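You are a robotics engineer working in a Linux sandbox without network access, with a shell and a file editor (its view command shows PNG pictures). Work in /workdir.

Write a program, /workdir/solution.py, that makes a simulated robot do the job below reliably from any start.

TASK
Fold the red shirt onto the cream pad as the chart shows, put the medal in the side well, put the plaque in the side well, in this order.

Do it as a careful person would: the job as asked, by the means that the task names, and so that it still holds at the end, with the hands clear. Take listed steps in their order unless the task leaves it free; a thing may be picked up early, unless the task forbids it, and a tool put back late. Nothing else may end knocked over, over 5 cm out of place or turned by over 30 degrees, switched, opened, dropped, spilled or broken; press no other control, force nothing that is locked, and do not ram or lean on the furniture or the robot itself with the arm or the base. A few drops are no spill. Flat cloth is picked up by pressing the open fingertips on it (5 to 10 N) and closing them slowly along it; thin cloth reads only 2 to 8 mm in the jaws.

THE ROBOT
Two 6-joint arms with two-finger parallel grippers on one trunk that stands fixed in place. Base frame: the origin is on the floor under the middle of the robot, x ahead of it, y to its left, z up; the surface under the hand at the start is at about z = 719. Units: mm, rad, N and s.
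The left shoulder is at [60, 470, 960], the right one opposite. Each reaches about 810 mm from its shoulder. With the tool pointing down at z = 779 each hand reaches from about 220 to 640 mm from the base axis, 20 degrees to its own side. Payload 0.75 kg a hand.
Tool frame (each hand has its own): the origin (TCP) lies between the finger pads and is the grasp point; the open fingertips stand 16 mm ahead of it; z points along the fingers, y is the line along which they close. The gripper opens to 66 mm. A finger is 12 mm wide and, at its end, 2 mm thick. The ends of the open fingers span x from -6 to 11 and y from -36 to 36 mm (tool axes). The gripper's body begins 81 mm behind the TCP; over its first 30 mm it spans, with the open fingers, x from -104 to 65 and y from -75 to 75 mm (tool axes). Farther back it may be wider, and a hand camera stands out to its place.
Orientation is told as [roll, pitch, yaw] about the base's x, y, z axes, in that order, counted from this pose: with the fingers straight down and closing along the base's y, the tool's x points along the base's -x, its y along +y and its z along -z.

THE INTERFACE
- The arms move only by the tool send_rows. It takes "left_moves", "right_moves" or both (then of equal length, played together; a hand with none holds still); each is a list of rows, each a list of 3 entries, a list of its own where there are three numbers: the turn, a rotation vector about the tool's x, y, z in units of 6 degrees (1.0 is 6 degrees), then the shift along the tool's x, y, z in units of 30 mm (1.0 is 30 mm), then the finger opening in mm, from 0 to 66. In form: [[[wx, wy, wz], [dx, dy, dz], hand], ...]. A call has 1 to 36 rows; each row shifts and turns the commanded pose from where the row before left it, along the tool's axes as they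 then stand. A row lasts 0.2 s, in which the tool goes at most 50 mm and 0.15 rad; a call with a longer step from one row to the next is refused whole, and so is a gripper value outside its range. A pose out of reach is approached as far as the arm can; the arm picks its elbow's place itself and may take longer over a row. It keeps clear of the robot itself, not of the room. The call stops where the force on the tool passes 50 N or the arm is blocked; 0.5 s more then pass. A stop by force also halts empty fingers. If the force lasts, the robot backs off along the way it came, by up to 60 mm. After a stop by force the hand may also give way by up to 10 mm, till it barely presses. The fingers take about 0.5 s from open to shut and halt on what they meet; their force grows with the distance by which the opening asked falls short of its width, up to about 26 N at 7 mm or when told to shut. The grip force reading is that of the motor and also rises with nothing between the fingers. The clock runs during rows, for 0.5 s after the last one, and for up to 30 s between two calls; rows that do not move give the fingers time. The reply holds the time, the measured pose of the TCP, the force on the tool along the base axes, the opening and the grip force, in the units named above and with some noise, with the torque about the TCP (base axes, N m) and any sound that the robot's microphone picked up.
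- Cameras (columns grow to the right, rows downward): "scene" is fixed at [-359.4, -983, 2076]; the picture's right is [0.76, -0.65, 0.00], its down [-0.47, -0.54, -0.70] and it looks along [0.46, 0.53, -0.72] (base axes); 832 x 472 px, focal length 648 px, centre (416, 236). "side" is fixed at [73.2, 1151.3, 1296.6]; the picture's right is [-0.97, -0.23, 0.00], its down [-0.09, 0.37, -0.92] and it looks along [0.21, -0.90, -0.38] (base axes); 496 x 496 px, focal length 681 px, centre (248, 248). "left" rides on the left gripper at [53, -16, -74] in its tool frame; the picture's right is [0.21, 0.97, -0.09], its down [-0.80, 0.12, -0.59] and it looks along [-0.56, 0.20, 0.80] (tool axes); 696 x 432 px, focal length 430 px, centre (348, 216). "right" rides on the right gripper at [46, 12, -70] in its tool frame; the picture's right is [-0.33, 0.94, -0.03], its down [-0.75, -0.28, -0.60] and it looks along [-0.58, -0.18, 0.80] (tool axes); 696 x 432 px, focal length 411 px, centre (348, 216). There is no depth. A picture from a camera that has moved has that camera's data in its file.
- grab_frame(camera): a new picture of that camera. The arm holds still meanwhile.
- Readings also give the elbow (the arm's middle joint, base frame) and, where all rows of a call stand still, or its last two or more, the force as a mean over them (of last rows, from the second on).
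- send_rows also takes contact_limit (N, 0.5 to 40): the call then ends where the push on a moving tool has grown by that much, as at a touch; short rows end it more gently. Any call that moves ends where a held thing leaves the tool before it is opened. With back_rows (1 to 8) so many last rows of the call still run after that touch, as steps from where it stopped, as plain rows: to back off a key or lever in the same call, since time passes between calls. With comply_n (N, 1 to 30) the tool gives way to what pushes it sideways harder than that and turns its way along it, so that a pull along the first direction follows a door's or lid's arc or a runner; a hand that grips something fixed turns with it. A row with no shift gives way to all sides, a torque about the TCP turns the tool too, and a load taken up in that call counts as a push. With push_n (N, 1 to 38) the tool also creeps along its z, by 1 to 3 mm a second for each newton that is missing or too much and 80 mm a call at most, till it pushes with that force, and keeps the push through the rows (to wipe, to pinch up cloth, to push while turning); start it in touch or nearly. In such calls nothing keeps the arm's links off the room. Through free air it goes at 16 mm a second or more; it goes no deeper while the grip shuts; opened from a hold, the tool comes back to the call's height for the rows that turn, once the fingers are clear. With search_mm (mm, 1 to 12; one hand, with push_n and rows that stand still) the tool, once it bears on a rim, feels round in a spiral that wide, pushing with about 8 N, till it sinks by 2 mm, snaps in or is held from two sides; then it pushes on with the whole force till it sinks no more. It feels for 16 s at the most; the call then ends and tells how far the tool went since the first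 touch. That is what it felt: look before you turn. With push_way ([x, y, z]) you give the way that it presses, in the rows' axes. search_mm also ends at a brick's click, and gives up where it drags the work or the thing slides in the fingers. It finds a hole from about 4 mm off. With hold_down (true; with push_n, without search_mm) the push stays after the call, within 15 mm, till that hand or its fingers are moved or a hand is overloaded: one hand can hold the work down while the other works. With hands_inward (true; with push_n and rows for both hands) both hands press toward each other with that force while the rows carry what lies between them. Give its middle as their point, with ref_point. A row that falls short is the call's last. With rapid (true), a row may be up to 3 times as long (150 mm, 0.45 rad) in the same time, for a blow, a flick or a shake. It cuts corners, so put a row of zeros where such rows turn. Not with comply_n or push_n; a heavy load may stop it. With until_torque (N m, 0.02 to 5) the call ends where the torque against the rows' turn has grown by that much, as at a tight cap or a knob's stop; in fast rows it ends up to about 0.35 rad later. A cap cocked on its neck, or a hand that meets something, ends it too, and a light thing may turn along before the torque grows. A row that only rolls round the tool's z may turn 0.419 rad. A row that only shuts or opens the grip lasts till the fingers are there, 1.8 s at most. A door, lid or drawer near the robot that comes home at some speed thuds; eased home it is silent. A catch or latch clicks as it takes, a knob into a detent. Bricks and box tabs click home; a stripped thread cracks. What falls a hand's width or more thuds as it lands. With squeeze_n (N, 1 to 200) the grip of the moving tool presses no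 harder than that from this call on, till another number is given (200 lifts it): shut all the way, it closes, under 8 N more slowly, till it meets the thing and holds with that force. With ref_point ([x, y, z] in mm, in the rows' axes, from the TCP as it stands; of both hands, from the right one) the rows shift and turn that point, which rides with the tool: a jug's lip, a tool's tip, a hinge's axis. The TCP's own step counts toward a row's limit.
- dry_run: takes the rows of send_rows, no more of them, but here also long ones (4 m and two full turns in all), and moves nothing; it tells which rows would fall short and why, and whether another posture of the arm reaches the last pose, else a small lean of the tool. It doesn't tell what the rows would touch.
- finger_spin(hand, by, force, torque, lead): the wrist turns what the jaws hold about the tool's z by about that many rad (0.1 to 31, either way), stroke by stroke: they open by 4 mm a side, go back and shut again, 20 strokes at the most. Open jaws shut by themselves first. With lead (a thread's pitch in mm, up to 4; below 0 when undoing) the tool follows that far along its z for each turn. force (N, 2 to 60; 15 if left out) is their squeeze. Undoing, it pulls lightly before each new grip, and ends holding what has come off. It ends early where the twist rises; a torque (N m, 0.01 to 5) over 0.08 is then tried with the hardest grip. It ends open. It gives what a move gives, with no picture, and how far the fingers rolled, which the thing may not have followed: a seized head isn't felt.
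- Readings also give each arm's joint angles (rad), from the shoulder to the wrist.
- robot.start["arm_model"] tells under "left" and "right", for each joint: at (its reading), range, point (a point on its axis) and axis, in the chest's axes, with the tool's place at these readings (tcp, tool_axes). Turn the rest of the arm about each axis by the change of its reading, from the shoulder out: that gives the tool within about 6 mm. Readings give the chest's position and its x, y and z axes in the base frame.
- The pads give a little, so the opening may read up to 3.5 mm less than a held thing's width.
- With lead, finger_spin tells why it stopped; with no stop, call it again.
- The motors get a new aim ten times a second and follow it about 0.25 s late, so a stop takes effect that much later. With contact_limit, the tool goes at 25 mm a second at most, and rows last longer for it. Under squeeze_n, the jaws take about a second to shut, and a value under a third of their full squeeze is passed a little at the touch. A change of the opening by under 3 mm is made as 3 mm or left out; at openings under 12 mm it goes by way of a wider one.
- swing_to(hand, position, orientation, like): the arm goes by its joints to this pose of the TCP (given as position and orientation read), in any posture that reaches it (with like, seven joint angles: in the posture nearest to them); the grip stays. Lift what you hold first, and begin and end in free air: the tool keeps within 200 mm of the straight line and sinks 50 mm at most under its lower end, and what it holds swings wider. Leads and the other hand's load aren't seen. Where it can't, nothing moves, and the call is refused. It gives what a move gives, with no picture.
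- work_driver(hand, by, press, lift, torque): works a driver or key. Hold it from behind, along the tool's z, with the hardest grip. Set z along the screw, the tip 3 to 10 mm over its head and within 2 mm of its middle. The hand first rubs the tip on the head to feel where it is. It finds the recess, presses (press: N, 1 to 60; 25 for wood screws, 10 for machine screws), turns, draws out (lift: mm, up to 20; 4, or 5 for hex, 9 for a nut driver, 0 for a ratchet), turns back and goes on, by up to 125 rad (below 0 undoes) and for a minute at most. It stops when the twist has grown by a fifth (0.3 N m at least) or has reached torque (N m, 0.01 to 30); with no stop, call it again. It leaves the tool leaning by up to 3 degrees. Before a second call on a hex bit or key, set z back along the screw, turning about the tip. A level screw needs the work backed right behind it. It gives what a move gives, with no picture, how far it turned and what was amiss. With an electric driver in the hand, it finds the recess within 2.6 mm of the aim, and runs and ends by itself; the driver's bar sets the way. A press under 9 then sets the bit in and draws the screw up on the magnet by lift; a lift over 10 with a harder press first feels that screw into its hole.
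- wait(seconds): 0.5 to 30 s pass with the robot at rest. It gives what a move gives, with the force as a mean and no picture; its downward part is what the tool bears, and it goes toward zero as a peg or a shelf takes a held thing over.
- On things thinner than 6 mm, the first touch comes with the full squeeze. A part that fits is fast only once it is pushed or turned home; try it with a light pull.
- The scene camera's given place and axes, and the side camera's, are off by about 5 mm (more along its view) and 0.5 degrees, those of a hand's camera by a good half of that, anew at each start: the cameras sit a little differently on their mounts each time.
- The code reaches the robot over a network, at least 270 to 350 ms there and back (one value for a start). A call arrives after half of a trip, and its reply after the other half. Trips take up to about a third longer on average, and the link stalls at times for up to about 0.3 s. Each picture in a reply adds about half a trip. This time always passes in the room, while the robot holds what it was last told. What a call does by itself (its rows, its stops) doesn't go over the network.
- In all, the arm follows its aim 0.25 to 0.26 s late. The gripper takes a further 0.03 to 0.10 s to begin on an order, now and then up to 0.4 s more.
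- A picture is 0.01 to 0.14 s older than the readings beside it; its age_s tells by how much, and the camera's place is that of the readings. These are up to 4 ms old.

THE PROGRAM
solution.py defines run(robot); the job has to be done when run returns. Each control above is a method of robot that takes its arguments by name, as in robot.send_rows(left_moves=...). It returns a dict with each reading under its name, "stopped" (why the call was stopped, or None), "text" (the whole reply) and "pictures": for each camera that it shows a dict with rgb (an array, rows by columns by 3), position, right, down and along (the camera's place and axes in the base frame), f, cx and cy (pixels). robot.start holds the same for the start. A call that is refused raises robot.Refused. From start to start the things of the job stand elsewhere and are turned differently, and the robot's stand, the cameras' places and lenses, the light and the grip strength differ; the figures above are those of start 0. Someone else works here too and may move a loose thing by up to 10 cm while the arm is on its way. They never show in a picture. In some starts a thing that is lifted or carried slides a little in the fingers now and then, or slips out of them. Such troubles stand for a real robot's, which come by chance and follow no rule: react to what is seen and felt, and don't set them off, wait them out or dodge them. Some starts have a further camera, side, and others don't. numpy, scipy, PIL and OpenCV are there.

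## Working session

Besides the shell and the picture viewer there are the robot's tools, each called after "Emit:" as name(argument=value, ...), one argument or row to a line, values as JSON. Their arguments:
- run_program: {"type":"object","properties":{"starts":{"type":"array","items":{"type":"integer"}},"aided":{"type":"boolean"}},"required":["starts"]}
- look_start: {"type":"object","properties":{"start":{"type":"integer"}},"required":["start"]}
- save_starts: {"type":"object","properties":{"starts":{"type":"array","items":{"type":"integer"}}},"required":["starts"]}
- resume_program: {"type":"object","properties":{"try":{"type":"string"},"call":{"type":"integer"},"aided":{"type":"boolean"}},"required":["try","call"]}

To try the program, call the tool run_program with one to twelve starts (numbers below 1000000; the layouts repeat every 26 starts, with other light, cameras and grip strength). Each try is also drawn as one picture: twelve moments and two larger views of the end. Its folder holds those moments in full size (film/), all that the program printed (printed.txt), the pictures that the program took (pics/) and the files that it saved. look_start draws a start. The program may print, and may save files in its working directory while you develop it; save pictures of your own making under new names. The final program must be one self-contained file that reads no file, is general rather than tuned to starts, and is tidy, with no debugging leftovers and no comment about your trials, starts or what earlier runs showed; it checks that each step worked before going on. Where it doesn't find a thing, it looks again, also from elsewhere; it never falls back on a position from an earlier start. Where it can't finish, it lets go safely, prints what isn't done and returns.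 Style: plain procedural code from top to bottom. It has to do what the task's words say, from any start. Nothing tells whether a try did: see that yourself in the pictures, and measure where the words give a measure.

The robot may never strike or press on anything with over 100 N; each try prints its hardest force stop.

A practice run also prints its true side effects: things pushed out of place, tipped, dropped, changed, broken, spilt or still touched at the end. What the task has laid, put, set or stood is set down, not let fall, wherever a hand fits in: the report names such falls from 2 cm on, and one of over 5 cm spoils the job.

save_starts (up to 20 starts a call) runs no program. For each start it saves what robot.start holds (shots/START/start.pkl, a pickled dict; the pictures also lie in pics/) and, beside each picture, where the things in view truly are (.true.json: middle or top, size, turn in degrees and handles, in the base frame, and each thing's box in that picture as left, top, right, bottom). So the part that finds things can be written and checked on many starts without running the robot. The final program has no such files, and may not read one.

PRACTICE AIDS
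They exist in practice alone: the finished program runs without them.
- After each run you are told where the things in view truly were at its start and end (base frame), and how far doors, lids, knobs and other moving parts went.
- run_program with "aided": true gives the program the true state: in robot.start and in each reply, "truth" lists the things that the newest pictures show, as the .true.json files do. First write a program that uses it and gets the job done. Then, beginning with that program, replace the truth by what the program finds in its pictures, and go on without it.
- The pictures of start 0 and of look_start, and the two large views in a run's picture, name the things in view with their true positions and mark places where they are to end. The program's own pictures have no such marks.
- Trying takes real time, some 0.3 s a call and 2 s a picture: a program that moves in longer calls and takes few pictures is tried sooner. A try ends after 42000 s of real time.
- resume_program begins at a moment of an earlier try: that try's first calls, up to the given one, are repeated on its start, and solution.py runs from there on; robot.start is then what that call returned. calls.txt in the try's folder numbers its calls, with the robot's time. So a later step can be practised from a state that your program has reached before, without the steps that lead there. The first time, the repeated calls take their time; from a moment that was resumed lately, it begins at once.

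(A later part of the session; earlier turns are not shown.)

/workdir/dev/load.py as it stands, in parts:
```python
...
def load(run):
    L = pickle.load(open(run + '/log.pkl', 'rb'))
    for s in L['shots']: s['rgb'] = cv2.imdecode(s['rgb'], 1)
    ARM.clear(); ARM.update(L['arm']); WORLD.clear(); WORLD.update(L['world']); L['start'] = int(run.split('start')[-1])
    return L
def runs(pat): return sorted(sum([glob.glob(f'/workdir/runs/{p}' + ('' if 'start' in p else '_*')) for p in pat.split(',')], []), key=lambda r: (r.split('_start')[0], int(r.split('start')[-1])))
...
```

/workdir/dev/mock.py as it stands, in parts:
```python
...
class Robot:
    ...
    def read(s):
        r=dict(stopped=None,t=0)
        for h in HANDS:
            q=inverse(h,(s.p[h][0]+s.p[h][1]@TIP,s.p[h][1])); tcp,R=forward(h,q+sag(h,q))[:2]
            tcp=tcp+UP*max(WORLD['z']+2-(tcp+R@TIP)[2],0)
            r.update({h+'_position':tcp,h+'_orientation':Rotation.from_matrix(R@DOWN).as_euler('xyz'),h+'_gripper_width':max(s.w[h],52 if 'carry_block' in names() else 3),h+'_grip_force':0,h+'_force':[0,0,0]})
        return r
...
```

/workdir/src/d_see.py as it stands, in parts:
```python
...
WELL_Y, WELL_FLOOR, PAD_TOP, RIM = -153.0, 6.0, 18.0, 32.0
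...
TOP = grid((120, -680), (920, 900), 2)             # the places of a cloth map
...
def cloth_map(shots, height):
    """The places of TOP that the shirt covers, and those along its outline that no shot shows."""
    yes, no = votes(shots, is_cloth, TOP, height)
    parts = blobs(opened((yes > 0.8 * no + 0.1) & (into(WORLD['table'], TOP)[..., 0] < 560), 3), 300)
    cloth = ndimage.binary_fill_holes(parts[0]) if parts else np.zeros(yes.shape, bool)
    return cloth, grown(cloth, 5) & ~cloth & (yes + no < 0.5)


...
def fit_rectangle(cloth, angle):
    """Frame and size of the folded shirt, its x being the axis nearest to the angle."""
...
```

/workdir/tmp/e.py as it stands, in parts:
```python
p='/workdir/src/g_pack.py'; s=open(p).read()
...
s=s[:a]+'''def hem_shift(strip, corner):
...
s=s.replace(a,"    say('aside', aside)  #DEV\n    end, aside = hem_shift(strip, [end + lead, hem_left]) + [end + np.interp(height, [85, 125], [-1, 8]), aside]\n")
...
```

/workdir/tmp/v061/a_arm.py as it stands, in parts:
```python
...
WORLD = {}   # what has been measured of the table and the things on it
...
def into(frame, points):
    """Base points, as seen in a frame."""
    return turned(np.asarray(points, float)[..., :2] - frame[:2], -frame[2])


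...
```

View /workdir/tmp/m.png

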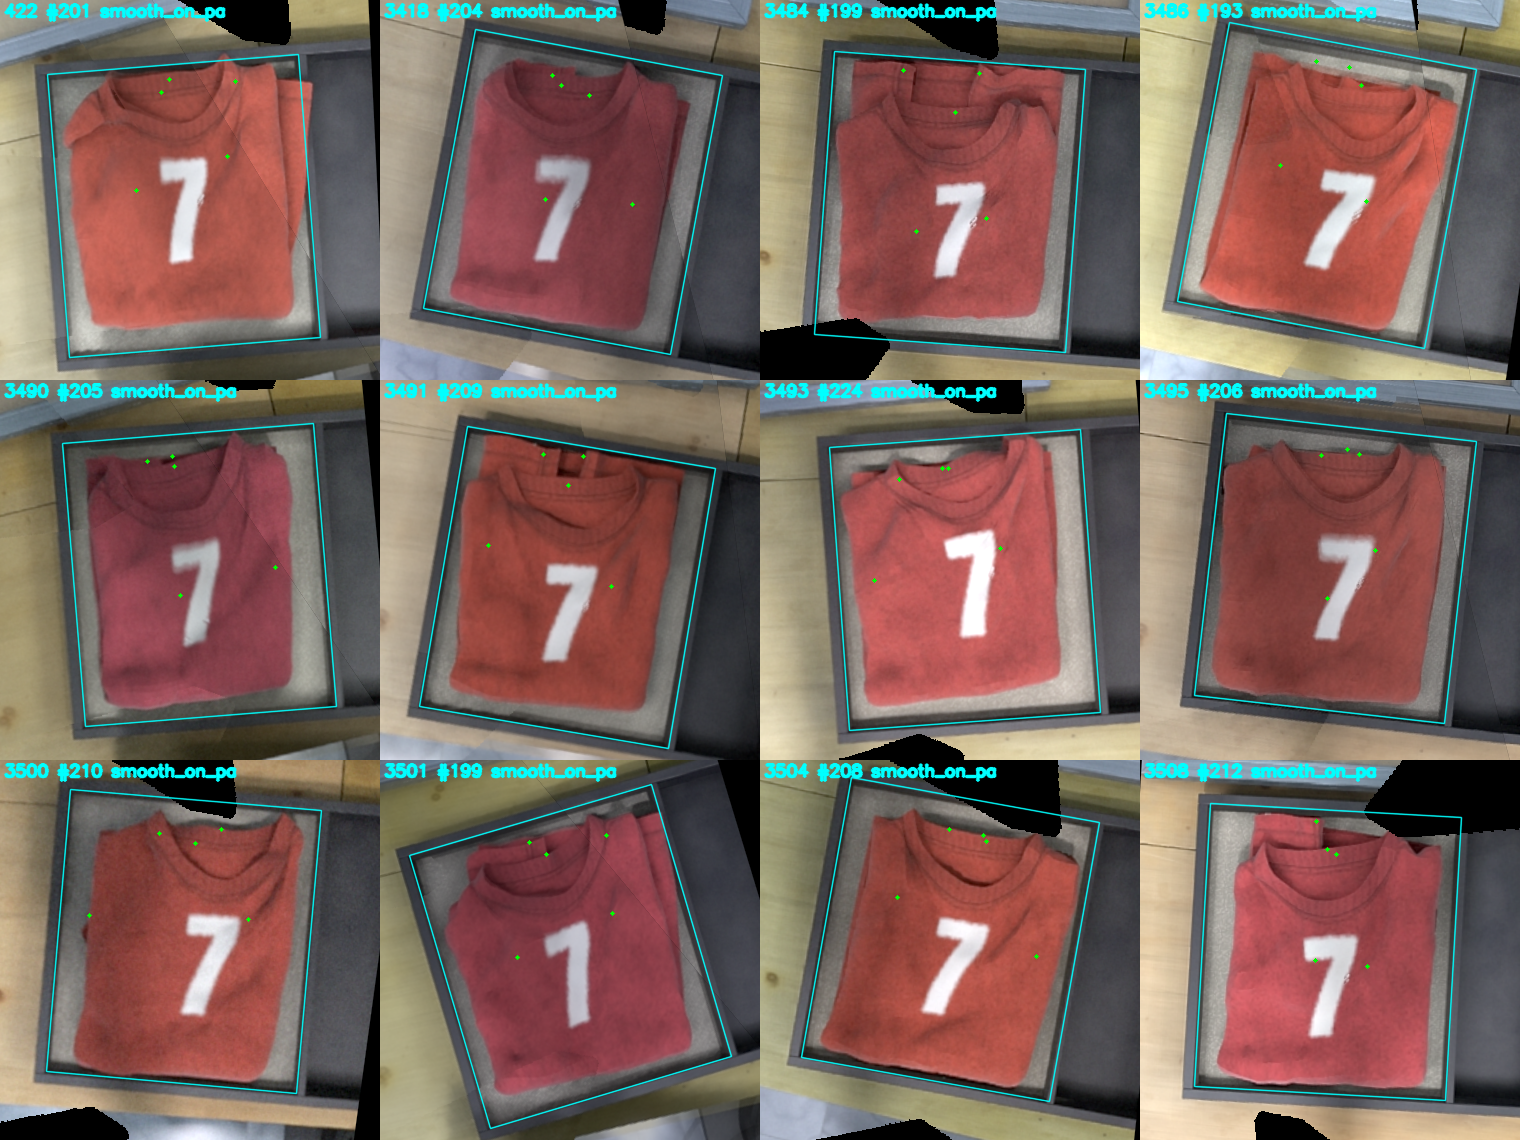

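View /workdir/tmp/m2.png

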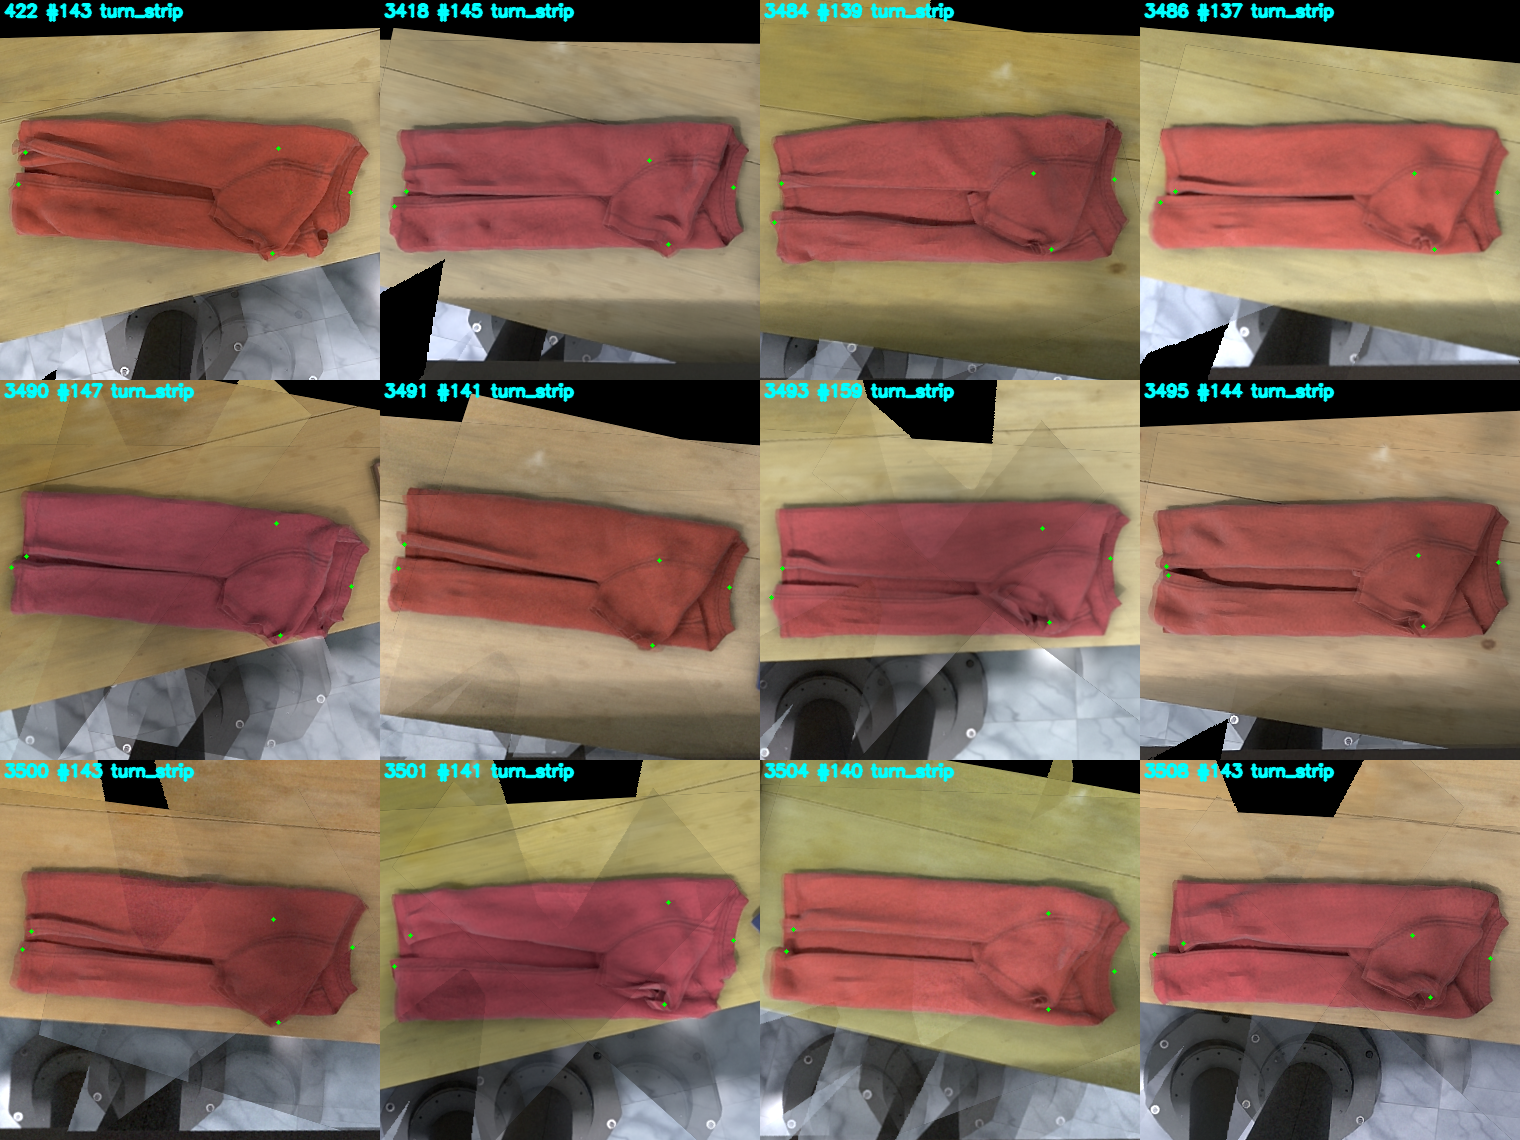

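```bash
cd /workdir && cat > dev/w3.py <<'E'
exec(open('/workdir/dev/load.py').read())
import re
rows=[]; f=lambda k:np.array([float(v) for v in k.split()])
for a in sys.argv[1:]:
  for r in runs(a):
    L=load(r); g=[s for s in L['shots'] if 'smooth_on_pad' in s['stage']]
    if not g: continue
    k=max([i for i in range(1,len(g)) if g[i]['n']-g[i-1]['n']>4],default=0); g=g[k:]
    WORLD.update(g[-1]['world']); cloth=cloth_map(g,PAD_TOP+14)[0]; p,size=fit_rectangle(cloth,WORLD['pad'][2]); loc=into(p,TOP[cloth])
    t=g[-1]['truth']['red shirt']; c=into(p,t['own_corners']+[t['neck']])
    T=open((r if r.startswith('/') else '/workdir/runs/'+r)+'/out.txt').read()
    st,s0=map(f,re.findall(r'\nhalf \[(.*?)\] \[(.*?)\]',T)[-1]); t0=np.array(eval(re.findall(r'\nhalf .*?(\[\[.*\]\])',T)[-1]))
    m=re.findall(r'\nhem ([-\d.]+) back ([-\d.]+) height ([-\d.]+) held (\[\[.*?\]\])',T)[-1]; held=np.array(eval(m[3]))
    w=float(re.findall(r'fold_far_side/fold_over/move .* w([\d.]+)',T)[0])
    last=lambda k,i=-1: np.array(eval(re.findall('\n'+k+r' .*?(\[\[.*\]\])',T)[i])); ny=lambda t:t[4,1]-t[:2,1].mean()
    rows.append([L['start'],L['start']%26,*size,*(loc.max(0)-size/2),*(-loc.min(0)-size/2),size[0]/2-c[4,0],c[4,1],t0[4,1],s0[1],held[0,0]-held[1,0],float(m[2]),w*10,ny(last('packet'))-ny(t0),ny(c)-ny(t0),*into(WORLD['pad'],p),np.degrees(p[2]-WORLD['pad'][2])])
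print(*['%5s'%k for k in 'start lay len wid F L N R neck ny ny0 w0 d h grip S3 S4 px py ang'.split()])
for r in rows: print(*['%5.0f'%v for v in r])
R=np.array(rows); print(*['%5.0f'%v for v in R.mean(0)]); print(*['%5.1f'%v for v in R.std(0)])
for k in (4,5,7): print(*['%5.2f'%v for v in np.corrcoef(R.T)[k]])
E
python dev/w3.py 061 074 076
```

```text
start   lay   len   wid     F     L     N     R  neck    ny   ny0    w0     d     h  grip    S3    S4    px    py   ang
  471     3   209   163     7     3     3     4     5    18     9   152    -2    87    25   -26    -3    -2    -0    -2
  472     4   207   180    12     3     4     6     9     2    -3   161    18    90    24   -18    14    -9     4     1
  473     5   213   176     7     8     2     6    20    -6    -8   164    15   113    28    -3     6     6     3    -1
  478    10   219   176     5     7     7     5    35     0     7   164    13   125    23   -34   -13   -11     7    -3
  480    12   209   169     7     5     6     6    22    12    -4   158    15   115    22   -10    15    -3    -1     5
  481    13   212   180     3     4     2     3    20    -1    -3   165    27   106    24   -15     2     7     4    -4
  482    14   206   182     7     3     6     3     3     1     1   169     6    85    26   -22    -1     3    -1     5
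  483    15   210   167     3     3     6     5    19    -5    -5   156    11    85    27   -26    -4     1     5     2
  486    18   210   184    13     5     2     8     7    -1    -6   169    12    89    22   -16    10    -7     3     2
  487    19   219   179     8     9    10     7    33    -9   -16   168    13   112    23   -26     2     6     7     2
  488    20   199   205    12     2     3    30     2     4    20   169    10    85    22   -19     4     9    -4     5
  490    22   205   162     8     3     2     7     4    -8    -6   152    10    85    22   -15     2    -4     7     2
 3386     6   207   187    10     3     5     5    11     2    11   167    20   104    22   -43   -26     5     5     3
 3397    17   208   165     8     3     5    13    19   -14   -14   156    24    85    28   -35    -3     9     9     5
 3438     6   208   183     3     4     6     8    20    -1    12   162    19    85    20   -45   -15    13    -2     1
 3464     6   213   179     3     2     7     5    17    -4    -3   166    18    93    25   -22    -1    -2    -4     2
  422     6   213   188    10     9     4    15     8    12    -5   154    27    85    27   -19    27     9    -5    -2
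 3418    12   211   165    12     6     4     7    15    19     7   156     8   116    23    -2    13    -3     5     1
 3484     0   215   175     1    10     7     5    42    -3    -7   164    12    85    27   -18     3    10     2     1
 3486     2   210   170     2     2     6     8     8    -8    -0   158    12   104    22   -36   -18    -8    -0    -3
 3490     6   208   164    13     2     4     6    11     9     6   155     4    95    30   -29    -1    -0     6    -1
 3491     7   217   169     3    10     4     2    32     9    -3   160    16    85    26   -18    12     9     5     1
 3493     9   198   170    15     4     2     6     7    -4    -9   162    14    85    28   -13    10     2     7     2
 3495    11   207   180    10     4     4     5    -3   -10    -8   164    22    92    23   -29     3    -6     6     3
 3500    16   215   169    18     4     4     3     2   -18   -13   159    16    85    29   -33   -10    -9    -4    -1
 3501    17   208   182     8    11     2     8    18     4    -2   159    34    85    26   -22    21     2    -2    -5
 3504    20   207   177    11     5     4     5     1    -5     5   166    -2    85    19   -31   -17   -11    -4    -2
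 3508    24   215   169    12     5     6     3    17    12    11   154    22    85    22   -26     0    -4    -4    -2
 2080    11   210   175     8     5     5     7    15     0    -1   161    15    94    24   -23     1     0     2     1
1493.5   6.5   4.8   9.3   4.2   2.6   1.9   5.2  11.0   9.0   8.6   5.2   8.1  12.2   2.8  10.3  12.0   7.0   4.2   2.7
 0.10  0.35 -0.35  0.06  1.00 -0.17 -0.38  0.17 -0.60  0.03 -0.00 -0.06 -0.08 -0.15  0.13  0.11  0.17 -0.36 -0.03  0.13
-0.01 -0.05  0.54  0.09 -0.17  1.00  0.06 -0.09  0.59  0.17 -0.26  0.05  0.31  0.12  0.15  0.31  0.48  0.30 -0.03 -0.33
-0.19  0.19 -0.42  0.59  0.17 -0.09 -0.12  1.00 -0.21  0.05  0.28  0.10  0.08 -0.15 -0.11  0.06  0.21  0.33 -0.22  0.29
```

```bash
cd /workdir && ls && cat dev/final.sh && wc -l src/*.py && cat src/g_pack.py
```

```text
__pycache__
dev
out.txt
pics
runs
shots
solution.py
src
start0
tmp
cd /workdir; cat src/*.py | grep -v '#DEV$' > solution.py; python3 -m py_compile solution.py; grep -n "say(\|V('\|truth" solution.py; wc -l solution.py; awk 'length>130' solution.py | wc -l
  369 src/a_arm.py
   58 src/b_cam.py
  167 src/c_cal.py
  238 src/d_see.py
  165 src/e_blocks.py
  278 src/f_cloth.py
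  188 src/g_pack.py
   51 src/z_run.py
 1514 total


# ---------------------------------------------------------------- folding in half and laying on the pad

CHART_SIZE = np.array([220.0, 180.0])   # length and width of the folded shirt
TOW_SHEAR = 16.0   # towing drags the lower half this far to the right, so the collar is laid there beforehand


def see_strip(frame):
    """Map, frame and size of the shirt with both sides folded in."""
    cloth = see_cloth(frame[:2], frame[2], 10.0)
    strip, size = fit_rectangle(cloth, frame[2])
    if size[0] < 330 or not 125 < size[1] < 215:
        raise Trouble('the sides are not folded in')
    return cloth, strip, size


def see_packet(frame, height=16.0):
    """Map, frame and size of the folded shirt. The number on its chest tells its length from its width."""
    shots = shoot_cloth(frame[:2], frame[2], height, 450)
    cloth = cloth_map(shots, height)[0]
    number = blobs(~grown(~cloth, 15) & (evidence(shots, is_cloth, TOP, height + 10) < 0), 80)
    if not number:
        raise Trouble('the chest is not on top')
    upright = heading(np.linalg.eigh(np.cov(TOP[number[0]].T))[1][:, 1])
    return cloth, *fit_rectangle(cloth, frame[2] + wrap(upright - frame[2], np.pi))


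def fold_range(strip):
    """From where to where along the strip the two hands can carry its shoulders."""
    along = np.arange(-450, 250, 5.0)
    left, right = (out_of(strip, np.c_[along, np.full_like(along, 78 * SIDE[hand])]) for hand in HANDS)
    stretch = np.maximum(reach('left', left), reach('right', right))
    back = along[(stretch < 700) & (left[:, 0] > 228) & (into(WORLD['table'], left)[:, 0] > -130)]
    return back.min(initial=0), along[stretch < 678].max(initial=-200)


def plan_half_fold(strip, size):
    """The nearest frame for the strip that is on the table, clear of the box, and in both hands' reach."""
    options, half = [], size[0] / 2
    ends = np.array([[half - 50, 0], [50 - half, 0]])
    for frame in itertools.product(np.arange(420, 620, 10), np.arange(-140, 60, 10), np.arange(0.5, 1.2, 0.05)):
        frame = np.array(frame)
        corners = out_of(frame, rectangle(-1, 1, -1, 1) * size / 2)
        press, left = out_of(frame, [ends[0], [25 - half, 78]])
        faults = [*(-5 - into(WORLD['table'], corners)[:, 0]), *(corners[:, 1] + 15 - box_edge(corners[:, 0])), 300 - left[0],
                  (reach('left', press) - 675) / 2, reach('left', left) - 635, (358 - np.ptp(fold_range(frame))) / 3]
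        sliding = np.sum((into(frame, out_of(strip, ends)) - ends) ** 2)
        options.append((np.sum(np.maximum(faults, 0) ** 2) + sliding / 1500, frame))
    return min(options, key=lambda option: option[0])[1]


def turn_strip(strip):
    """Press two fingertips on the strip and slide it round till its collar is near the robot."""
    cloth, strip, size = see_strip(strip)
    goal = plan_half_fold(strip, size)
    say('turn', strip, size, goal, into(strip, truth_corners()).round().tolist())  #DEV

    def both(share, heights):
        frame = strip + (goal - strip) * share
        out = size[0] / 2 - 55 + 9 * share ** 0.4
        return {hand: at(hand, out_of(frame, [out * SIDE[hand], 0]), heights[hand], frame[2] - QUARTER) for hand in HANDS}

    swing(both(0, dict.fromkeys(HANDS, 100)))
    pressed = touch_down(both(0, dict.fromkeys(HANDS, 2)), 3.0)
    move(*[both(share, {hand: pressed[hand][0][2] - WORLD['z'] for hand in HANDS}) for share in np.linspace(0, 1, 10) ** 1.3])
    move({hand: raised(aim(hand), 90) for hand in HANDS})
    return goal


def collar_offset(local):
    """How far the middle between the collar's two tips lies to the left in the strip."""
    hull = cv2.convexHull(local.astype(np.float32))[:, 0]
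    middles, spans = (hull + np.roll(hull, 1, 0)) / 2, abs(hull - np.roll(hull, 1, 0))[:, 1]
    return np.clip(middles[np.argmax(spans * (middles[:, 0] < hull[:, 0].min() + 30)), 1], -20, 20)


def hem_shift(strip, corner):
    """How far the hem's left corner lies off this place in the strip's frame, as the left camera sees it past the collar."""
    shot = photograph('left')

    def seen(test, places):
        return from_above(shot, test(shot).astype(np.float32), out_of(strip, places + corner), 7.0)

    end, side = grid((-35, -150), (42, -9), 2), grid((-55, -56), (-25, 46), 2)
    along = (seen(is_cloth, end) - seen(is_wood, end)).cumsum(axis=0)
    ends = end[along.argmax(axis=0), 0, 0][along.max(axis=0) > np.maximum(along[-1], 0) + 3]
    x = np.percentile(ends, 20) if len(ends) > 10 else 0.0   # raised flaps seem to reach farther than the flat part
    across = 2 * seen(is_cloth, side).mean(axis=0) - 1
    y = side[0, across.cumsum().argmax(), 1] if min(across[0], -across[-1]) > 0.2 else 0.0
    say('seehem', *corner, x, y, into(strip, truth_corners()).round().tolist())  #DEV
    return np.clip([x, y], -30, [16, 30])


def fold_in_half(strip):
    """Take the strip by its shoulders, draw it near, and roll the collar over to the hem, which brings the chest on top."""
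    cloth, strip, size = see_strip(strip)
    say('half', strip, size, into(strip, truth_corners()).round().tolist())  #DEV
    local = into(strip, TOP[cloth])
    across = local[abs(local[:, 0] + size[0] / 2 - 40) < 10, 1]
    sides, leans = {'left': across.max() - 7, 'right': across.min() + 11}, {'left': 0.35, 'right': 0.0}
    pinch({hand: edge_grip(hand, cloth, out_of(strip, [45 - size[0] / 2, sides[hand]]), strip[2] - QUARTER,
                           36.0, 12.0, 0.3, leans[hand]) for hand in HANDS}, cloth)
    held = into(strip, [aim(hand)[0] for hand in HANDS])
    start, aside = held[:, 0].mean(), -TOW_SHEAR - 0.3 * collar_offset(local)

    def both(x, height, turn, opening=0.0):
        poses = {}
        for hand, (along, y) in zip(HANDS, held):
            place = np.array([x + (along - start) * np.cos(turn), y + 4 * SIDE[hand]])
            place += np.array([5 * SIDE[hand], aside]) * max(turn - 1, 0) / (np.pi - 1)
            poses[hand] = at(hand, out_of(strip, place), height - (along - start) * np.sin(turn), strip[2] - QUARTER, opening,
                             0.15 + leans[hand])
        return poses

    back, end = fold_range(strip)
    lead = 18 + 0.4 * np.ptp(held[:, 0])   # by how much the collar's tip comes to lie ahead of the fingers
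    stroke = 6 - 2 * start - lead
    height = np.interp(stroke - (end - back), [20, 50, 76, 104], [85, 120, 150, 185])   # lifting draws the strip in as well
    back = end - stroke + np.interp(height, [85, 120, 150, 185], [20, 50, 76, 104])
    move(both(start, 45, 0.7), both(back, height, 1.0), both(back + 100, height, 1.7))
    check_hold(HANDS)
    say('hem', end, 'back', back, 'height', height, 'held', held.round().tolist(), into(strip, truth_corners()).round().tolist())  #DEV
    move(both(end - 150, 90, 2.2), both(end - 85, 77, 2.45))
    hem_left = np.percentile(local[abs(local[:, 0] - size[0] / 2 + 40) < 15, 1], 99)
    say('aside', aside)  #DEV
    end, aside = hem_shift(strip, [end + lead, hem_left]) + [end + np.interp(height, [85, 125], [-1, 8]), aside]
    move(both(end - 50, 70, 2.6), both(end - 14, 42, 2.9), both(end, 22, np.pi))
    check_hold(HANDS)
    move(*[both(end + x, height, np.pi, 22.0) for x, height in ((0, 22), (10, 22), (35, 24), (35, 100))])
    return np.r_[out_of(strip, [end - 85, 0]), strip[2]]


def bring_to_box(packet):
    """Slide the folded shirt to the side of the box, with the left end of its fold leading."""
    pad = WORLD['pad']
    for _ in range(3):
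        cloth, packet, size = see_packet(packet)
        say('square', packet, size, into(packet, truth_corners()).round().tolist())  #DEV
        if packet[2] < pad[2] + 0.15:
            break
        x, y = into(pad, packet)
        goal = out_of(pad, [np.clip(x, min(0, (y + 355) * 0.7), 70), min(y, -355)])
        turn = max(pad[2] - 0.3 - packet[2], -1.5)
        shove('right', packet[:2], goal, -turn / 2, turn, 8.0)
        packet = np.r_[goal, packet[2] + 0.7 * turn]
    return packet


def tow_onto_pad(packet):
    """Take the folded shirt by the left end of its fold and draw it over the well, in a curve that leaves it square."""
    see_box()
    pad = WORLD['pad']
    cloth, packet, size = see_packet(packet)
    say('packet', packet, size, into(packet, truth_corners()).round().tolist())  #DEV
    swing({'right': rest('right')})
    inside = outmost(TOP[cloth], packet[2] + 2.36) + turned([20, -20], packet[2])
    pinch({'left': edge_grip('left', cloth, inside, packet[2] + QUARTER, 46.0, 10.0, 0.4, 0.0)}, cloth, 5.0)
    held, yaw = into(packet, aim('left')[0]) + [0, 5], wrap(yaw_of(aim('left')) - packet[2])
    way = [(into(pad, aim('left')[0]), 55, packet[2] - pad[2]), ((75, -150), 60, -0.6), ((75, 10), 60, -0.8),
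           (held + [125, 4], 60, -0.65), (held + [25, 2], 50, -0.1), (held, PAD_TOP + 12, 0.0)]
    say('held', held, 'start', way[0][0])  #DEV
    move(*[{'left': at('left', out_of(pad, xy), height, yaw + pad[2] + turn, 0.0, 0.0)} for xy, height, turn in way], step=20)
    check_hold(['left'])
    let_go(['left'])


def smooth_on_pad():
    """Pat down the ridge that the pinch has left, stroke the collar flat, and check how the shirt lies."""
    pad = WORLD['pad']
    packet = see_packet(pad, PAD_TOP + 14)[1]
    if abs(into(pad, packet)).max() > 45:
        raise Trouble('the shirt is not on the pad')
    places = out_of(packet, list(itertools.product((20, -15, -45, -70), (-42, 42))))
    pats = [at('left', xy, PAD_TOP + 7, packet[2], 50.0, 0.0) for xy in places]
    stroke = [at('left', out_of(packet, [x, 0]), PAD_TOP + height, packet[2], 60.0, 0.0)
              for x, height in ((20, 57), (35, 24), (115, 24), (115, 100))]
    swing({'left': raised(pats[0], 80)})
    move(*[{'left': raised(pose, height)} for pose in pats for height in (50, 50, 0, 0, 50)],
         *[{'left': pose} for pose in stroke])
    cloth, packet, size = see_packet(pad, PAD_TOP + 14)
    say('onpad', into(pad, packet), np.degrees(packet[2] - pad[2]), size, into(pad, truth_corners()).round().tolist())  #DEV
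    offset, askew = np.linalg.norm(into(pad, packet)), np.degrees(abs(packet[2] - pad[2]))
    overhang = (abs(into(packet, TOP[cloth])) - size / 2).max()
    print(f'The shirt is {size[0]:.0f} by {size[1]:.0f} mm, {offset:.0f} mm off the middle and {askew:.0f} degrees askew; '
          f'it sticks out by {overhang:.0f} mm at most.')
    if max(*abs(size - CHART_SIZE), offset) > 25 or askew > 12 or overhang > 15:
        print('Not done: folding the shirt as neatly as the chart shows.')
```

```bash
cd /workdir && cat src/f_cloth.py src/z_run.py
```

```text
# ---------------------------------------------------------------- handling cloth

def edge_grip(hand, cloth, inside, yaw, bite=26.0, clearance=12.0, slack=0.8, lean=0.15):
    """Open grip through a place on the cloth, with one finger on it and the other beyond the nearer edge."""
    yaw = yaw_of(level(hand, inside, yaw, 0, slack, lean))
    steps = np.arange(50)
    distance, outward = min((np.argmin(covered(cloth, inside + turned(np.c_[steps, 0 * steps], way)) & (steps < 49)), way)
                            for way in (yaw - QUARTER, yaw + QUARTER))
    return level(hand, inside + turned([distance + (clearance - bite) / 2, 0], outward), yaw, bite + clearance, 0.2, lean)


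def cloth_shift(hand, cloth, xy):
    """How far the cloth round a place lies off its map, as seen from close by; None if it looks different."""
    around = grid(xy - 70, xy + 71, 2)
    seen = evidence([photograph(hand)], is_cloth, around, 5.0)
    expected = 2 * covered(cloth, grid(xy - 100, xy + 101, 2)).astype(np.float32) - 1
    shifts = grid((-30, -30), (31, 31), 2)
    likeness = cv2.matchTemplate(expected, seen, cv2.TM_CCORR) / max(abs(seen).sum(), 1)
    likeness -= 0.002 * np.linalg.norm(shifts, axis=-1)
    say('shift', hand, -shifts.reshape(-1, 2)[likeness.argmax()], 'likeness %.2f seen %.2f' % (likeness.max(), abs(seen).mean()))  #DEV
    return -shifts.reshape(-1, 2)[likeness.argmax()] if likeness.max() > 0.55 else None


def pinch(grips, cloth, thickness=0.6, confirm=True):
    """Pinch the cloth with these hands; anew, farther in, where a hand holds less than the thickness of all the layers."""
    hands, middle = list(grips), TOP[cloth].mean(0)
    swing({hand: hover(hand, grip, 115) for hand, grip in grips.items()})
    for hand, (point, R, opening) in grips.items():
        shift = cloth_shift(hand, cloth, point[:2]) if confirm else (0, 0)
        if shift is None:
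            raise Moved('the shirt has moved')
        grips[hand] = point + [*shift, 0], R, opening
    presses = (6.5, 8.0, 8.5, 9.0)
    for press in presses:
        pressed = touch_down(grips, press)
        follow({hand: [pose, pose, raised(pose, 0, 0.0)] for hand, pose in pressed.items()})
        grips = {hand: raised(grip, 0, min(grip[2] + 12, 66.0)) for hand, grip in grips.items() if width(hand) < thickness}
        if not grips or press == presses[-1]:
            break
        move(*[{hand: raised(grip, height) for hand, grip in grips.items()} for height in (6, 6, 10, 45)])
        grips = {hand: (point + [*7 * unit(middle - point[:2]), 0], R, opening) for hand, (point, R, opening) in grips.items()}
    if min(width(hand) for hand in hands) < 0.6:
        raise Trouble('the shirt could not be pinched')


def check_hold(hands):
    if min(width(hand) for hand in hands) < 0.4:
        raise Trouble('the shirt slipped out of the fingers')


def let_go(hands, opening=34.0):
    move(*[{hand: raised(aim(hand), height, opening) for hand in hands} for height in (0, 0, 12, 90)])


# ---------------------------------------------------------------- spreading and folding

SPAN = 445.0        # between the grips on the two sleeve tips
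STRIP_WIDTHS = (153.0, 164.0)   # at the hem; the soft folds spread to the chart's width as the shirt is handled
FOLD_LENGTH = 392.0   # from hem to shoulder; beyond it the fold tapers to the collar
OTHER_SLEEVE = (60, -155)   # roughly where the second sleeve comes to lie, from where the first one was taken


def sleeve_of_heap(cloth):
    """Frame at the tip of the sleeve that sticks out of the heap to the left, its y pointing away from the heap."""
    points = TOP[cloth]
    middle = points.mean(0)
    leftward = points[abs(wrap(heading((points - middle).T) - 1.92)) < 1.05]
    tip = outmost(points, heading(leftward[np.linalg.norm(leftward - middle, axis=1).argmax()] - middle))
    return np.r_[tip, heading(tip - middle) - QUARTER], middle


def take_sleeves():
    """Draw the heap out by the sleeve that sticks out to the left, and take the other sleeve."""
    cloth = see_cloth(out_of(WORLD['table'], [170, 470]))
    heap, middle = sleeve_of_heap(cloth)
    say('heap', middle, heap * [1, 1, 57.3], into(heap, truth_corners()).round().tolist())  #DEV

    def stretch(shift):
        return max(reach('left', heap[:2] + shift), reach('right', out_of(heap, [65, -10]) + shift))

    shift = min(turned([[0, y] for y in range(-300, 301, 10)], WORLD['table'][2]), key=stretch)
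    if stretch(0) > max(610, stretch(shift) + 25):
        shove('left' if middle[1] + shift[1] / 2 > -20 else 'right', middle, middle + shift, heap[2], 0.2 - heap[2], 14.0)
        cloth = see_cloth(middle + shift)
        heap, middle = sleeve_of_heap(cloth)
        say('heap', middle, heap * [1, 1, 57.3], into(heap, truth_corners()).round().tolist())  #DEV
    cuff = np.r_[heap[:2], heap[2] + 0.53]
    near = into(cuff, TOP[cloth])
    inside = out_of(cuff, [-14, near[np.linalg.norm(near, axis=1) < 35, 1].max() - 8])
    swing({'right': rest('right')})
    pinch({'left': edge_grip('left', cloth, inside, cuff[2] - QUARTER, 22.0, 10.0, 0.2, 0.0)}, cloth)
    yaw = yaw_of(aim('left'))
    move(*[{'left': at('left', out_of(heap, [0, y]), height, yaw, 0.0, 0.15)}
           for y, height in ((25, 170), (95, 260), (135, 290))])
    check_hold(['left'])
    tip = out_of(heap, OTHER_SLEEVE)
    for distance in (330, 240):
        swing({'right': viewpoint('right', tip, distance)})
        cloth = cloth_map([photograph('right')], 4.0)[0]
        points = TOP[cloth & (np.linalg.norm(TOP - tip, axis=-1) < 80)]
        if len(points) < 100:
            raise Trouble('the second sleeve is not seen')
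        tip = outmost(points, heap[2] - 0.7)
        say('B', into(heap, tip), into(heap, truth_corners()).round().tolist())  #DEV
    pinch({'right': edge_grip('right', cloth, tip + turned([-16, 16], heap[2]), heap[2] + QUARTER)}, cloth, confirm=False)


def lay_by_sleeves():
    """Shake the shirt out and lay it down, hem first, with its left side in reach of both hands."""
    hem_y = min(190, box_edge(600) - 50)
    hem = np.array([60 + np.sqrt(650 ** 2 - (470 - hem_y) ** 2), hem_y])
    end = np.array([max(278, table_edge(100) + 30), min(hem_y - 58, 110)])
    end[1] = min(end[1], np.sqrt(635 ** 2 - (end[0] - 60) ** 2) - 470)
    while np.linalg.norm(hem - end) < 325 and heading(hem - end) < 0.45:
        end[1] -= 5
    frame = np.r_[end, max(heading(hem - end) + 0.25, 0.45)]
    short = max(0, 329 - np.linalg.norm(hem - end))
    say('lay1', hem, frame, short)  #DEV

    def both(x, height):
        return {hand: at(hand, out_of(frame, [x, y]), height, frame[2] - SIDE[hand] * QUARTER, 0.0, 0.3)
                for hand, y in zip(HANDS, (0, -SPAN))}

    move({'left': at('left', out_of(frame, [150, 50]), 330, frame[2] / 2 - QUARTER, 0.0, 0.3),
          'right': at('right', out_of(frame, [50, -270]), 280, frame[2] / 2 + QUARTER, 0.0, 0.3)}, both(150, 400))
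    check_hold(HANDS)
    move(both(300 - short, 370), both(270 - short, 290), both(50 - short / 4, 40), both(0, 15))
    check_hold(HANDS)
    let_go(HANDS)
    return frame


def see_spread(laid):
    cloth = see_cloth(out_of(laid, [120, -200]), laid[2] + QUARTER, distance=520)
    along = into(laid, TOP[cloth])[:, 0]
    if (along < 70).sum() < 100 or (along > 150).sum() < 2000:
        raise Trouble('the shirt does not lie spread')
    return cloth


def left_side(cloth, laid):
    """The spread shirt's left sleeve tip, the place beside its collar where the fold begins, and its left hem corner."""
    points = TOP[cloth]
    sleeve = outmost(points, laid[2] + 1.8)
    pivot = outmost(points[abs(np.linalg.norm(points - sleeve, axis=1) - 188) < 3], laid[2] + np.pi)
    return sleeve, pivot, outmost(points, laid[2] + 0.8)


def wipe_collar(cloth, laid):
    """Hold the back down and wipe the collar off it. Returns the frame of the left sleeve's tip."""
    points = TOP[cloth]
    left, right = (outmost(points, laid[2] + turn) for turn in (2.0, -2.0))
    angle = heading(left - right) - QUARTER
    laid = np.r_[(left + right) / 2 + turned([0, 227], angle), angle]
    say('spread', laid, np.linalg.norm(left - right), into(laid, truth_corners()).round().tolist())  #DEV
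    local = into(laid, points)
    hold = at('left', out_of(laid, [local[abs(local[:, 1] + 135) < 10, 0].max() - 25, -135]), 0, 0.6, 0.0, 0.52)
    behind = next(x for x in range(135, -200, -3) if reach('right', out_of(laid, [x, -145])) < 697)
    strokes = [[level('right', out_of(laid, [x, y]), angle + 0.37, 66.0, 0.4, 0.45) for x in np.linspace(start, -125, 5)]
               for start, y in ((behind, -145), (70, -190))]
    swing({'left': raised(hold, 100), 'right': raised(strokes[0][0], 100)})
    move(touch_down({'left': hold}, 14.0))
    for stroke in strokes:
        height = touch_down({'right': stroke[0]}, 4.0)['right'][0][2] - WORLD['z']
        move(*[{'right': raised(pose, height)} for pose in stroke], {'right': raised(stroke[-1], 60)}, step=22)
    move({hand: raised(aim(hand), 90) for hand in HANDS})
    return laid


def open_collar(laid):
    """The collar comes down flapped over the back: wipe till it lies open."""
    cloth = see_spread(laid)
    for _ in range(3):
        laid = wipe_collar(cloth, laid)
        cloth = see_spread(laid)
        if into(laid, left_side(cloth, laid)[1])[0] < -30:
            return laid
    raise Trouble('the collar does not lie open')


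def fold_over(line, flaps):
    """Lay the held hem corner and sleeve tip in over a fold line, whose frame has its x pointing out of the shirt."""
    starts = {hand: (into(line, aim(hand)[0])[1], yaw_of(aim(hand))) for hand in HANDS}

    def side(left, right, opening=0.0):
        return {hand: at(hand, out_of(line, [-share * flap, starts[hand][0]]), height, starts[hand][1], opening, 0.3)
                for hand, flap, (share, height) in zip(HANDS, flaps, (left, right))}

    move(side((-0.5, 35), (-0.65, 55)), side((-0.2, 38), (-0.26, 72)))
    check_hold(HANDS)
    move(side((0.15, 34), (0.13, 68)), side((0.45, 26), (0.48, 55)), side((0.64, 16), (0.74, 30)), side((0.67, 11), (0.79, 18)),
         side((0.67, 11), (0.79, 18), 20.0), side((0.7, 18), (0.85, 21), 20.0), side((0.75, 35), (0.93, 28), 20.0),
         side((0.75, 90), (0.97, 90), 20.0))


def fold_near_side(laid):
    """Draw the shirt a little to the left by its left hem corner and sleeve, and fold that side in."""
    cloth = see_spread(laid)
    sleeve, pivot, corner = left_side(cloth, laid)
    say('sleeve', into(laid, [sleeve, pivot, corner]).round().tolist(), into(laid, truth_corners()).round().tolist())  #DEV
    line = np.r_[pivot, heading(corner + turned([0, -82], laid[2]) - pivot) + QUARTER]
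    flaps = into(line, [corner, sleeve])[:, 0]
    pinch({'left': edge_grip('left', cloth, corner + turned([-18, -14], laid[2]), laid[2]),
           'right': edge_grip('right', cloth, sleeve + turned([6, -18], laid[2]), laid[2] - 0.3)}, cloth)
    pull = np.clip(reach('left', corner) - 565, 25, 90)
    say('pull', pull, flaps)  #DEV
    move({hand: at(hand, aim(hand)[0][:2] + turned([pull - 15, 0], line[2]), 50, yaw_of(aim(hand)), 0.0, 0.3) for hand in HANDS},
         step=20)
    fold_over(np.r_[out_of(line, [pull, 0]), line[2]], flaps)
    return np.r_[out_of(line, [pull, 0]), line[2] - QUARTER]


def plan_strip():
    """Frame for the near fold, at its hem end: on the table, clear of the other things, and in reach."""
    table, options = WORLD['table'], []
    for x, y, turn in itertools.product(np.arange(0, 150, 8), np.arange(450, 760, 12), np.arange(-0.4, 0.31, 0.05)):
        frame = np.r_[out_of(table, [x, y]), table[2] + turn]
        hem, shoulder_fold, far_hem, far_sleeve, collar = out_of(frame, [[0, 0], [0, -400], [220, 0], [320, -325], [90, -425]])
        faults = [20 - into(table, hem)[0], 15 - into(table, shoulder_fold)[0], 270 - hem[0], 290 - shoulder_fold[0],
                  hem[1] + 55 - box_edge(hem[0]), far_hem[1] + 55 - box_edge(far_hem[0]), 135 - into(table, collar)[1],
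                  (reach('left', far_hem) - 610) / 2, (reach('right', far_sleeve) - 610) / 2]
        options.append((np.sum(np.maximum(faults, 0) ** 2) + (30 * frame[2]) ** 2 + ((hem[1] - 130) / 20) ** 2, frame))
    return min(options, key=lambda option: option[0])[1]


def lay_across(fold):
    """Lift the shirt by both ends of its fold and lay it down across the table, so that its other side comes in reach."""
    cloth = see_cloth(out_of(fold, [200, -100]), fold[2], distance=520)
    points = TOP[cloth]
    top, corner = outmost(points, fold[2] + 2.22), outmost(points, fold[2] + 0.8)
    say('P,C', into(fold, [top, corner]).round().tolist(), into(fold, truth_corners()).round().tolist())  #DEV
    if (into(fold, points)[:, 1] > 50).sum() > 150:
        raise Trouble('the first side is not folded in')
    overhang = -into(WORLD['table'], top)[0] / np.cos(fold[2] - WORLD['table'][2])
    top = top + turned([np.clip(max(overhang, np.linalg.norm(corner - top) - FOLD_LENGTH), 0, 45), 0], fold[2])
    pinch({'left': edge_grip('left', cloth, corner + turned([-22, -28], fold[2]), fold[2] - QUARTER, 46.0, 8.0),
           'right': edge_grip('right', cloth, top + turned([14, -14], fold[2]), fold[2])}, cloth, 2.8)
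    frame = plan_strip()
    say('strip', frame, into(WORLD['table'], frame))  #DEV
    turn = frame[2] + QUARTER - fold[2]
    yaws = {hand: fold[2] + wrap(yaw_of(aim(hand)) - fold[2]) for hand in HANDS}
    span = np.linalg.norm(aim('left')[0] - aim('right')[0])
    say('span', np.linalg.norm(aim('left')[0] - aim('right')[0]))  #DEV

    def side(x, height, opening=0.0, wipe=0.0):
        places = out_of(frame, [[x + 8, wipe - 27], [x, -27 - span]])
        return {hand: at(hand, xy, height, yaws[hand] + turn, opening, 0.3) for hand, xy in zip(HANDS, places)}

    move({hand: at(hand, aim(hand)[0][:2] + turned([0, -50], fold[2]), 120, yaws[hand], 0.0, 0.3) for hand in HANDS},
         side(220, 345))
    check_hold(HANDS)
    move(side(360, 340), side(320, 300), side(65, 55), side(16, 14))
    check_hold(HANDS)
    move(side(16, 14, 30.0), side(16, 14, 30.0), side(16, 11, 30.0, 15), side(16, 11, 30.0, 55), side(16, 100, 30.0, 55))
    return frame


def fold_far_side(frame):
    """Fold the far side in by its hem corner and its sleeve, which leaves a strip."""
    cloth = see_cloth(out_of(frame, [150, -220]), frame[2] + QUARTER, distance=500)
    points = TOP[cloth]
    angle = max(frame[2] + np.arange(-0.5, 0.5, 0.01), key=lambda turn: turned(points - points.mean(0), -turn)[:, 0].min())
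    near = np.median(profile(turned(points, -angle))[0])
    corner = outmost(points[into(frame, points)[:, 1] > -150], angle + 0.8)
    frame = np.r_[turned([near, turned(corner, -angle)[1]], angle), angle]
    sleeve = outmost(points[into(frame, points)[:, 1] < -200], angle - 0.15)
    say('far', frame, 'D,B', into(frame, [corner, sleeve]).round().tolist(), into(frame, truth_corners()).round().tolist())  #DEV
    across = np.clip(into(frame, sleeve)[0] / 2 - 11, *STRIP_WIDTHS)   # the sleeve's tip is to end at the near edge
    line = np.r_[out_of(frame, [across, 0]), angle + 0.018]
    flaps = into(line, [corner, sleeve])[:, 0] - [0, 15]
    if flaps[0] < 10 or flaps[1] < 70:
        raise Trouble('the second side does not lie spread')
    pinch({'left': edge_grip('left', cloth, corner + turned([-14, -18], angle), angle - QUARTER),
           'right': edge_grip('right', cloth, sleeve + turned([-20, 5], angle), angle + 0.9)}, cloth)
    fold_over(line, flaps)
    return np.r_[out_of(frame, [across / 2, -210]), angle + QUARTER]


# ---------------------------------------------------------------- the job

def attempt(step, *arguments):
    """Do a step, and look anew if the shirt is moved while the hands are on their way."""
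    for _ in range(3):
        try:
            return step(*arguments)
        except Moved:
            print('The shirt has moved: looking again.')
    return step(*arguments)


def fold_shirt():
    park_blocks()
    attempt(take_sleeves)
    frame = lay_by_sleeves()
    for step in (open_collar, fold_near_side, lay_across, fold_far_side, turn_strip, fold_in_half, bring_to_box):
        frame = attempt(step, frame)
    attempt(tow_onto_pad, frame)
    smooth_on_pad()


def withdraw():
    """Lower and let go of whatever is held, and take the hands clear."""
    holding = [hand for hand in HANDS if aim(hand)[2] == 0 and width(hand) > 0.4]
    if holding:
        move({hand: raised(aim(hand), min(WORLD['z'] + RIM + 10 - aim(hand)[0][2], 0)) for hand in holding})
        let_go(holding, 66.0)
    move({hand: raised(aim(hand), max(WORLD['z'] + 110 - aim(hand)[0][2], 0), 66.0) for hand in HANDS})
    swing({hand: rest(hand) for hand in HANDS})


def run(robot):
    to_do = ['folding the shirt onto the pad', 'putting the medal in the well', 'putting the plaque in the well']
    begin(robot)
    try:
        survey()
        fold_shirt()
        to_do.pop(0)
        put_in_well('medal')
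        to_do.pop(0)
        put_in_well('plaque')
    except Trouble as trouble:
        print(f'Stopped because {trouble}. Not done: {", ".join(to_do)}.')
        say(traceback.format_exc())  #DEV
    try:
        withdraw()
    except Trouble as trouble:
        print(f'The hands may not be clear: {trouble}.')
```

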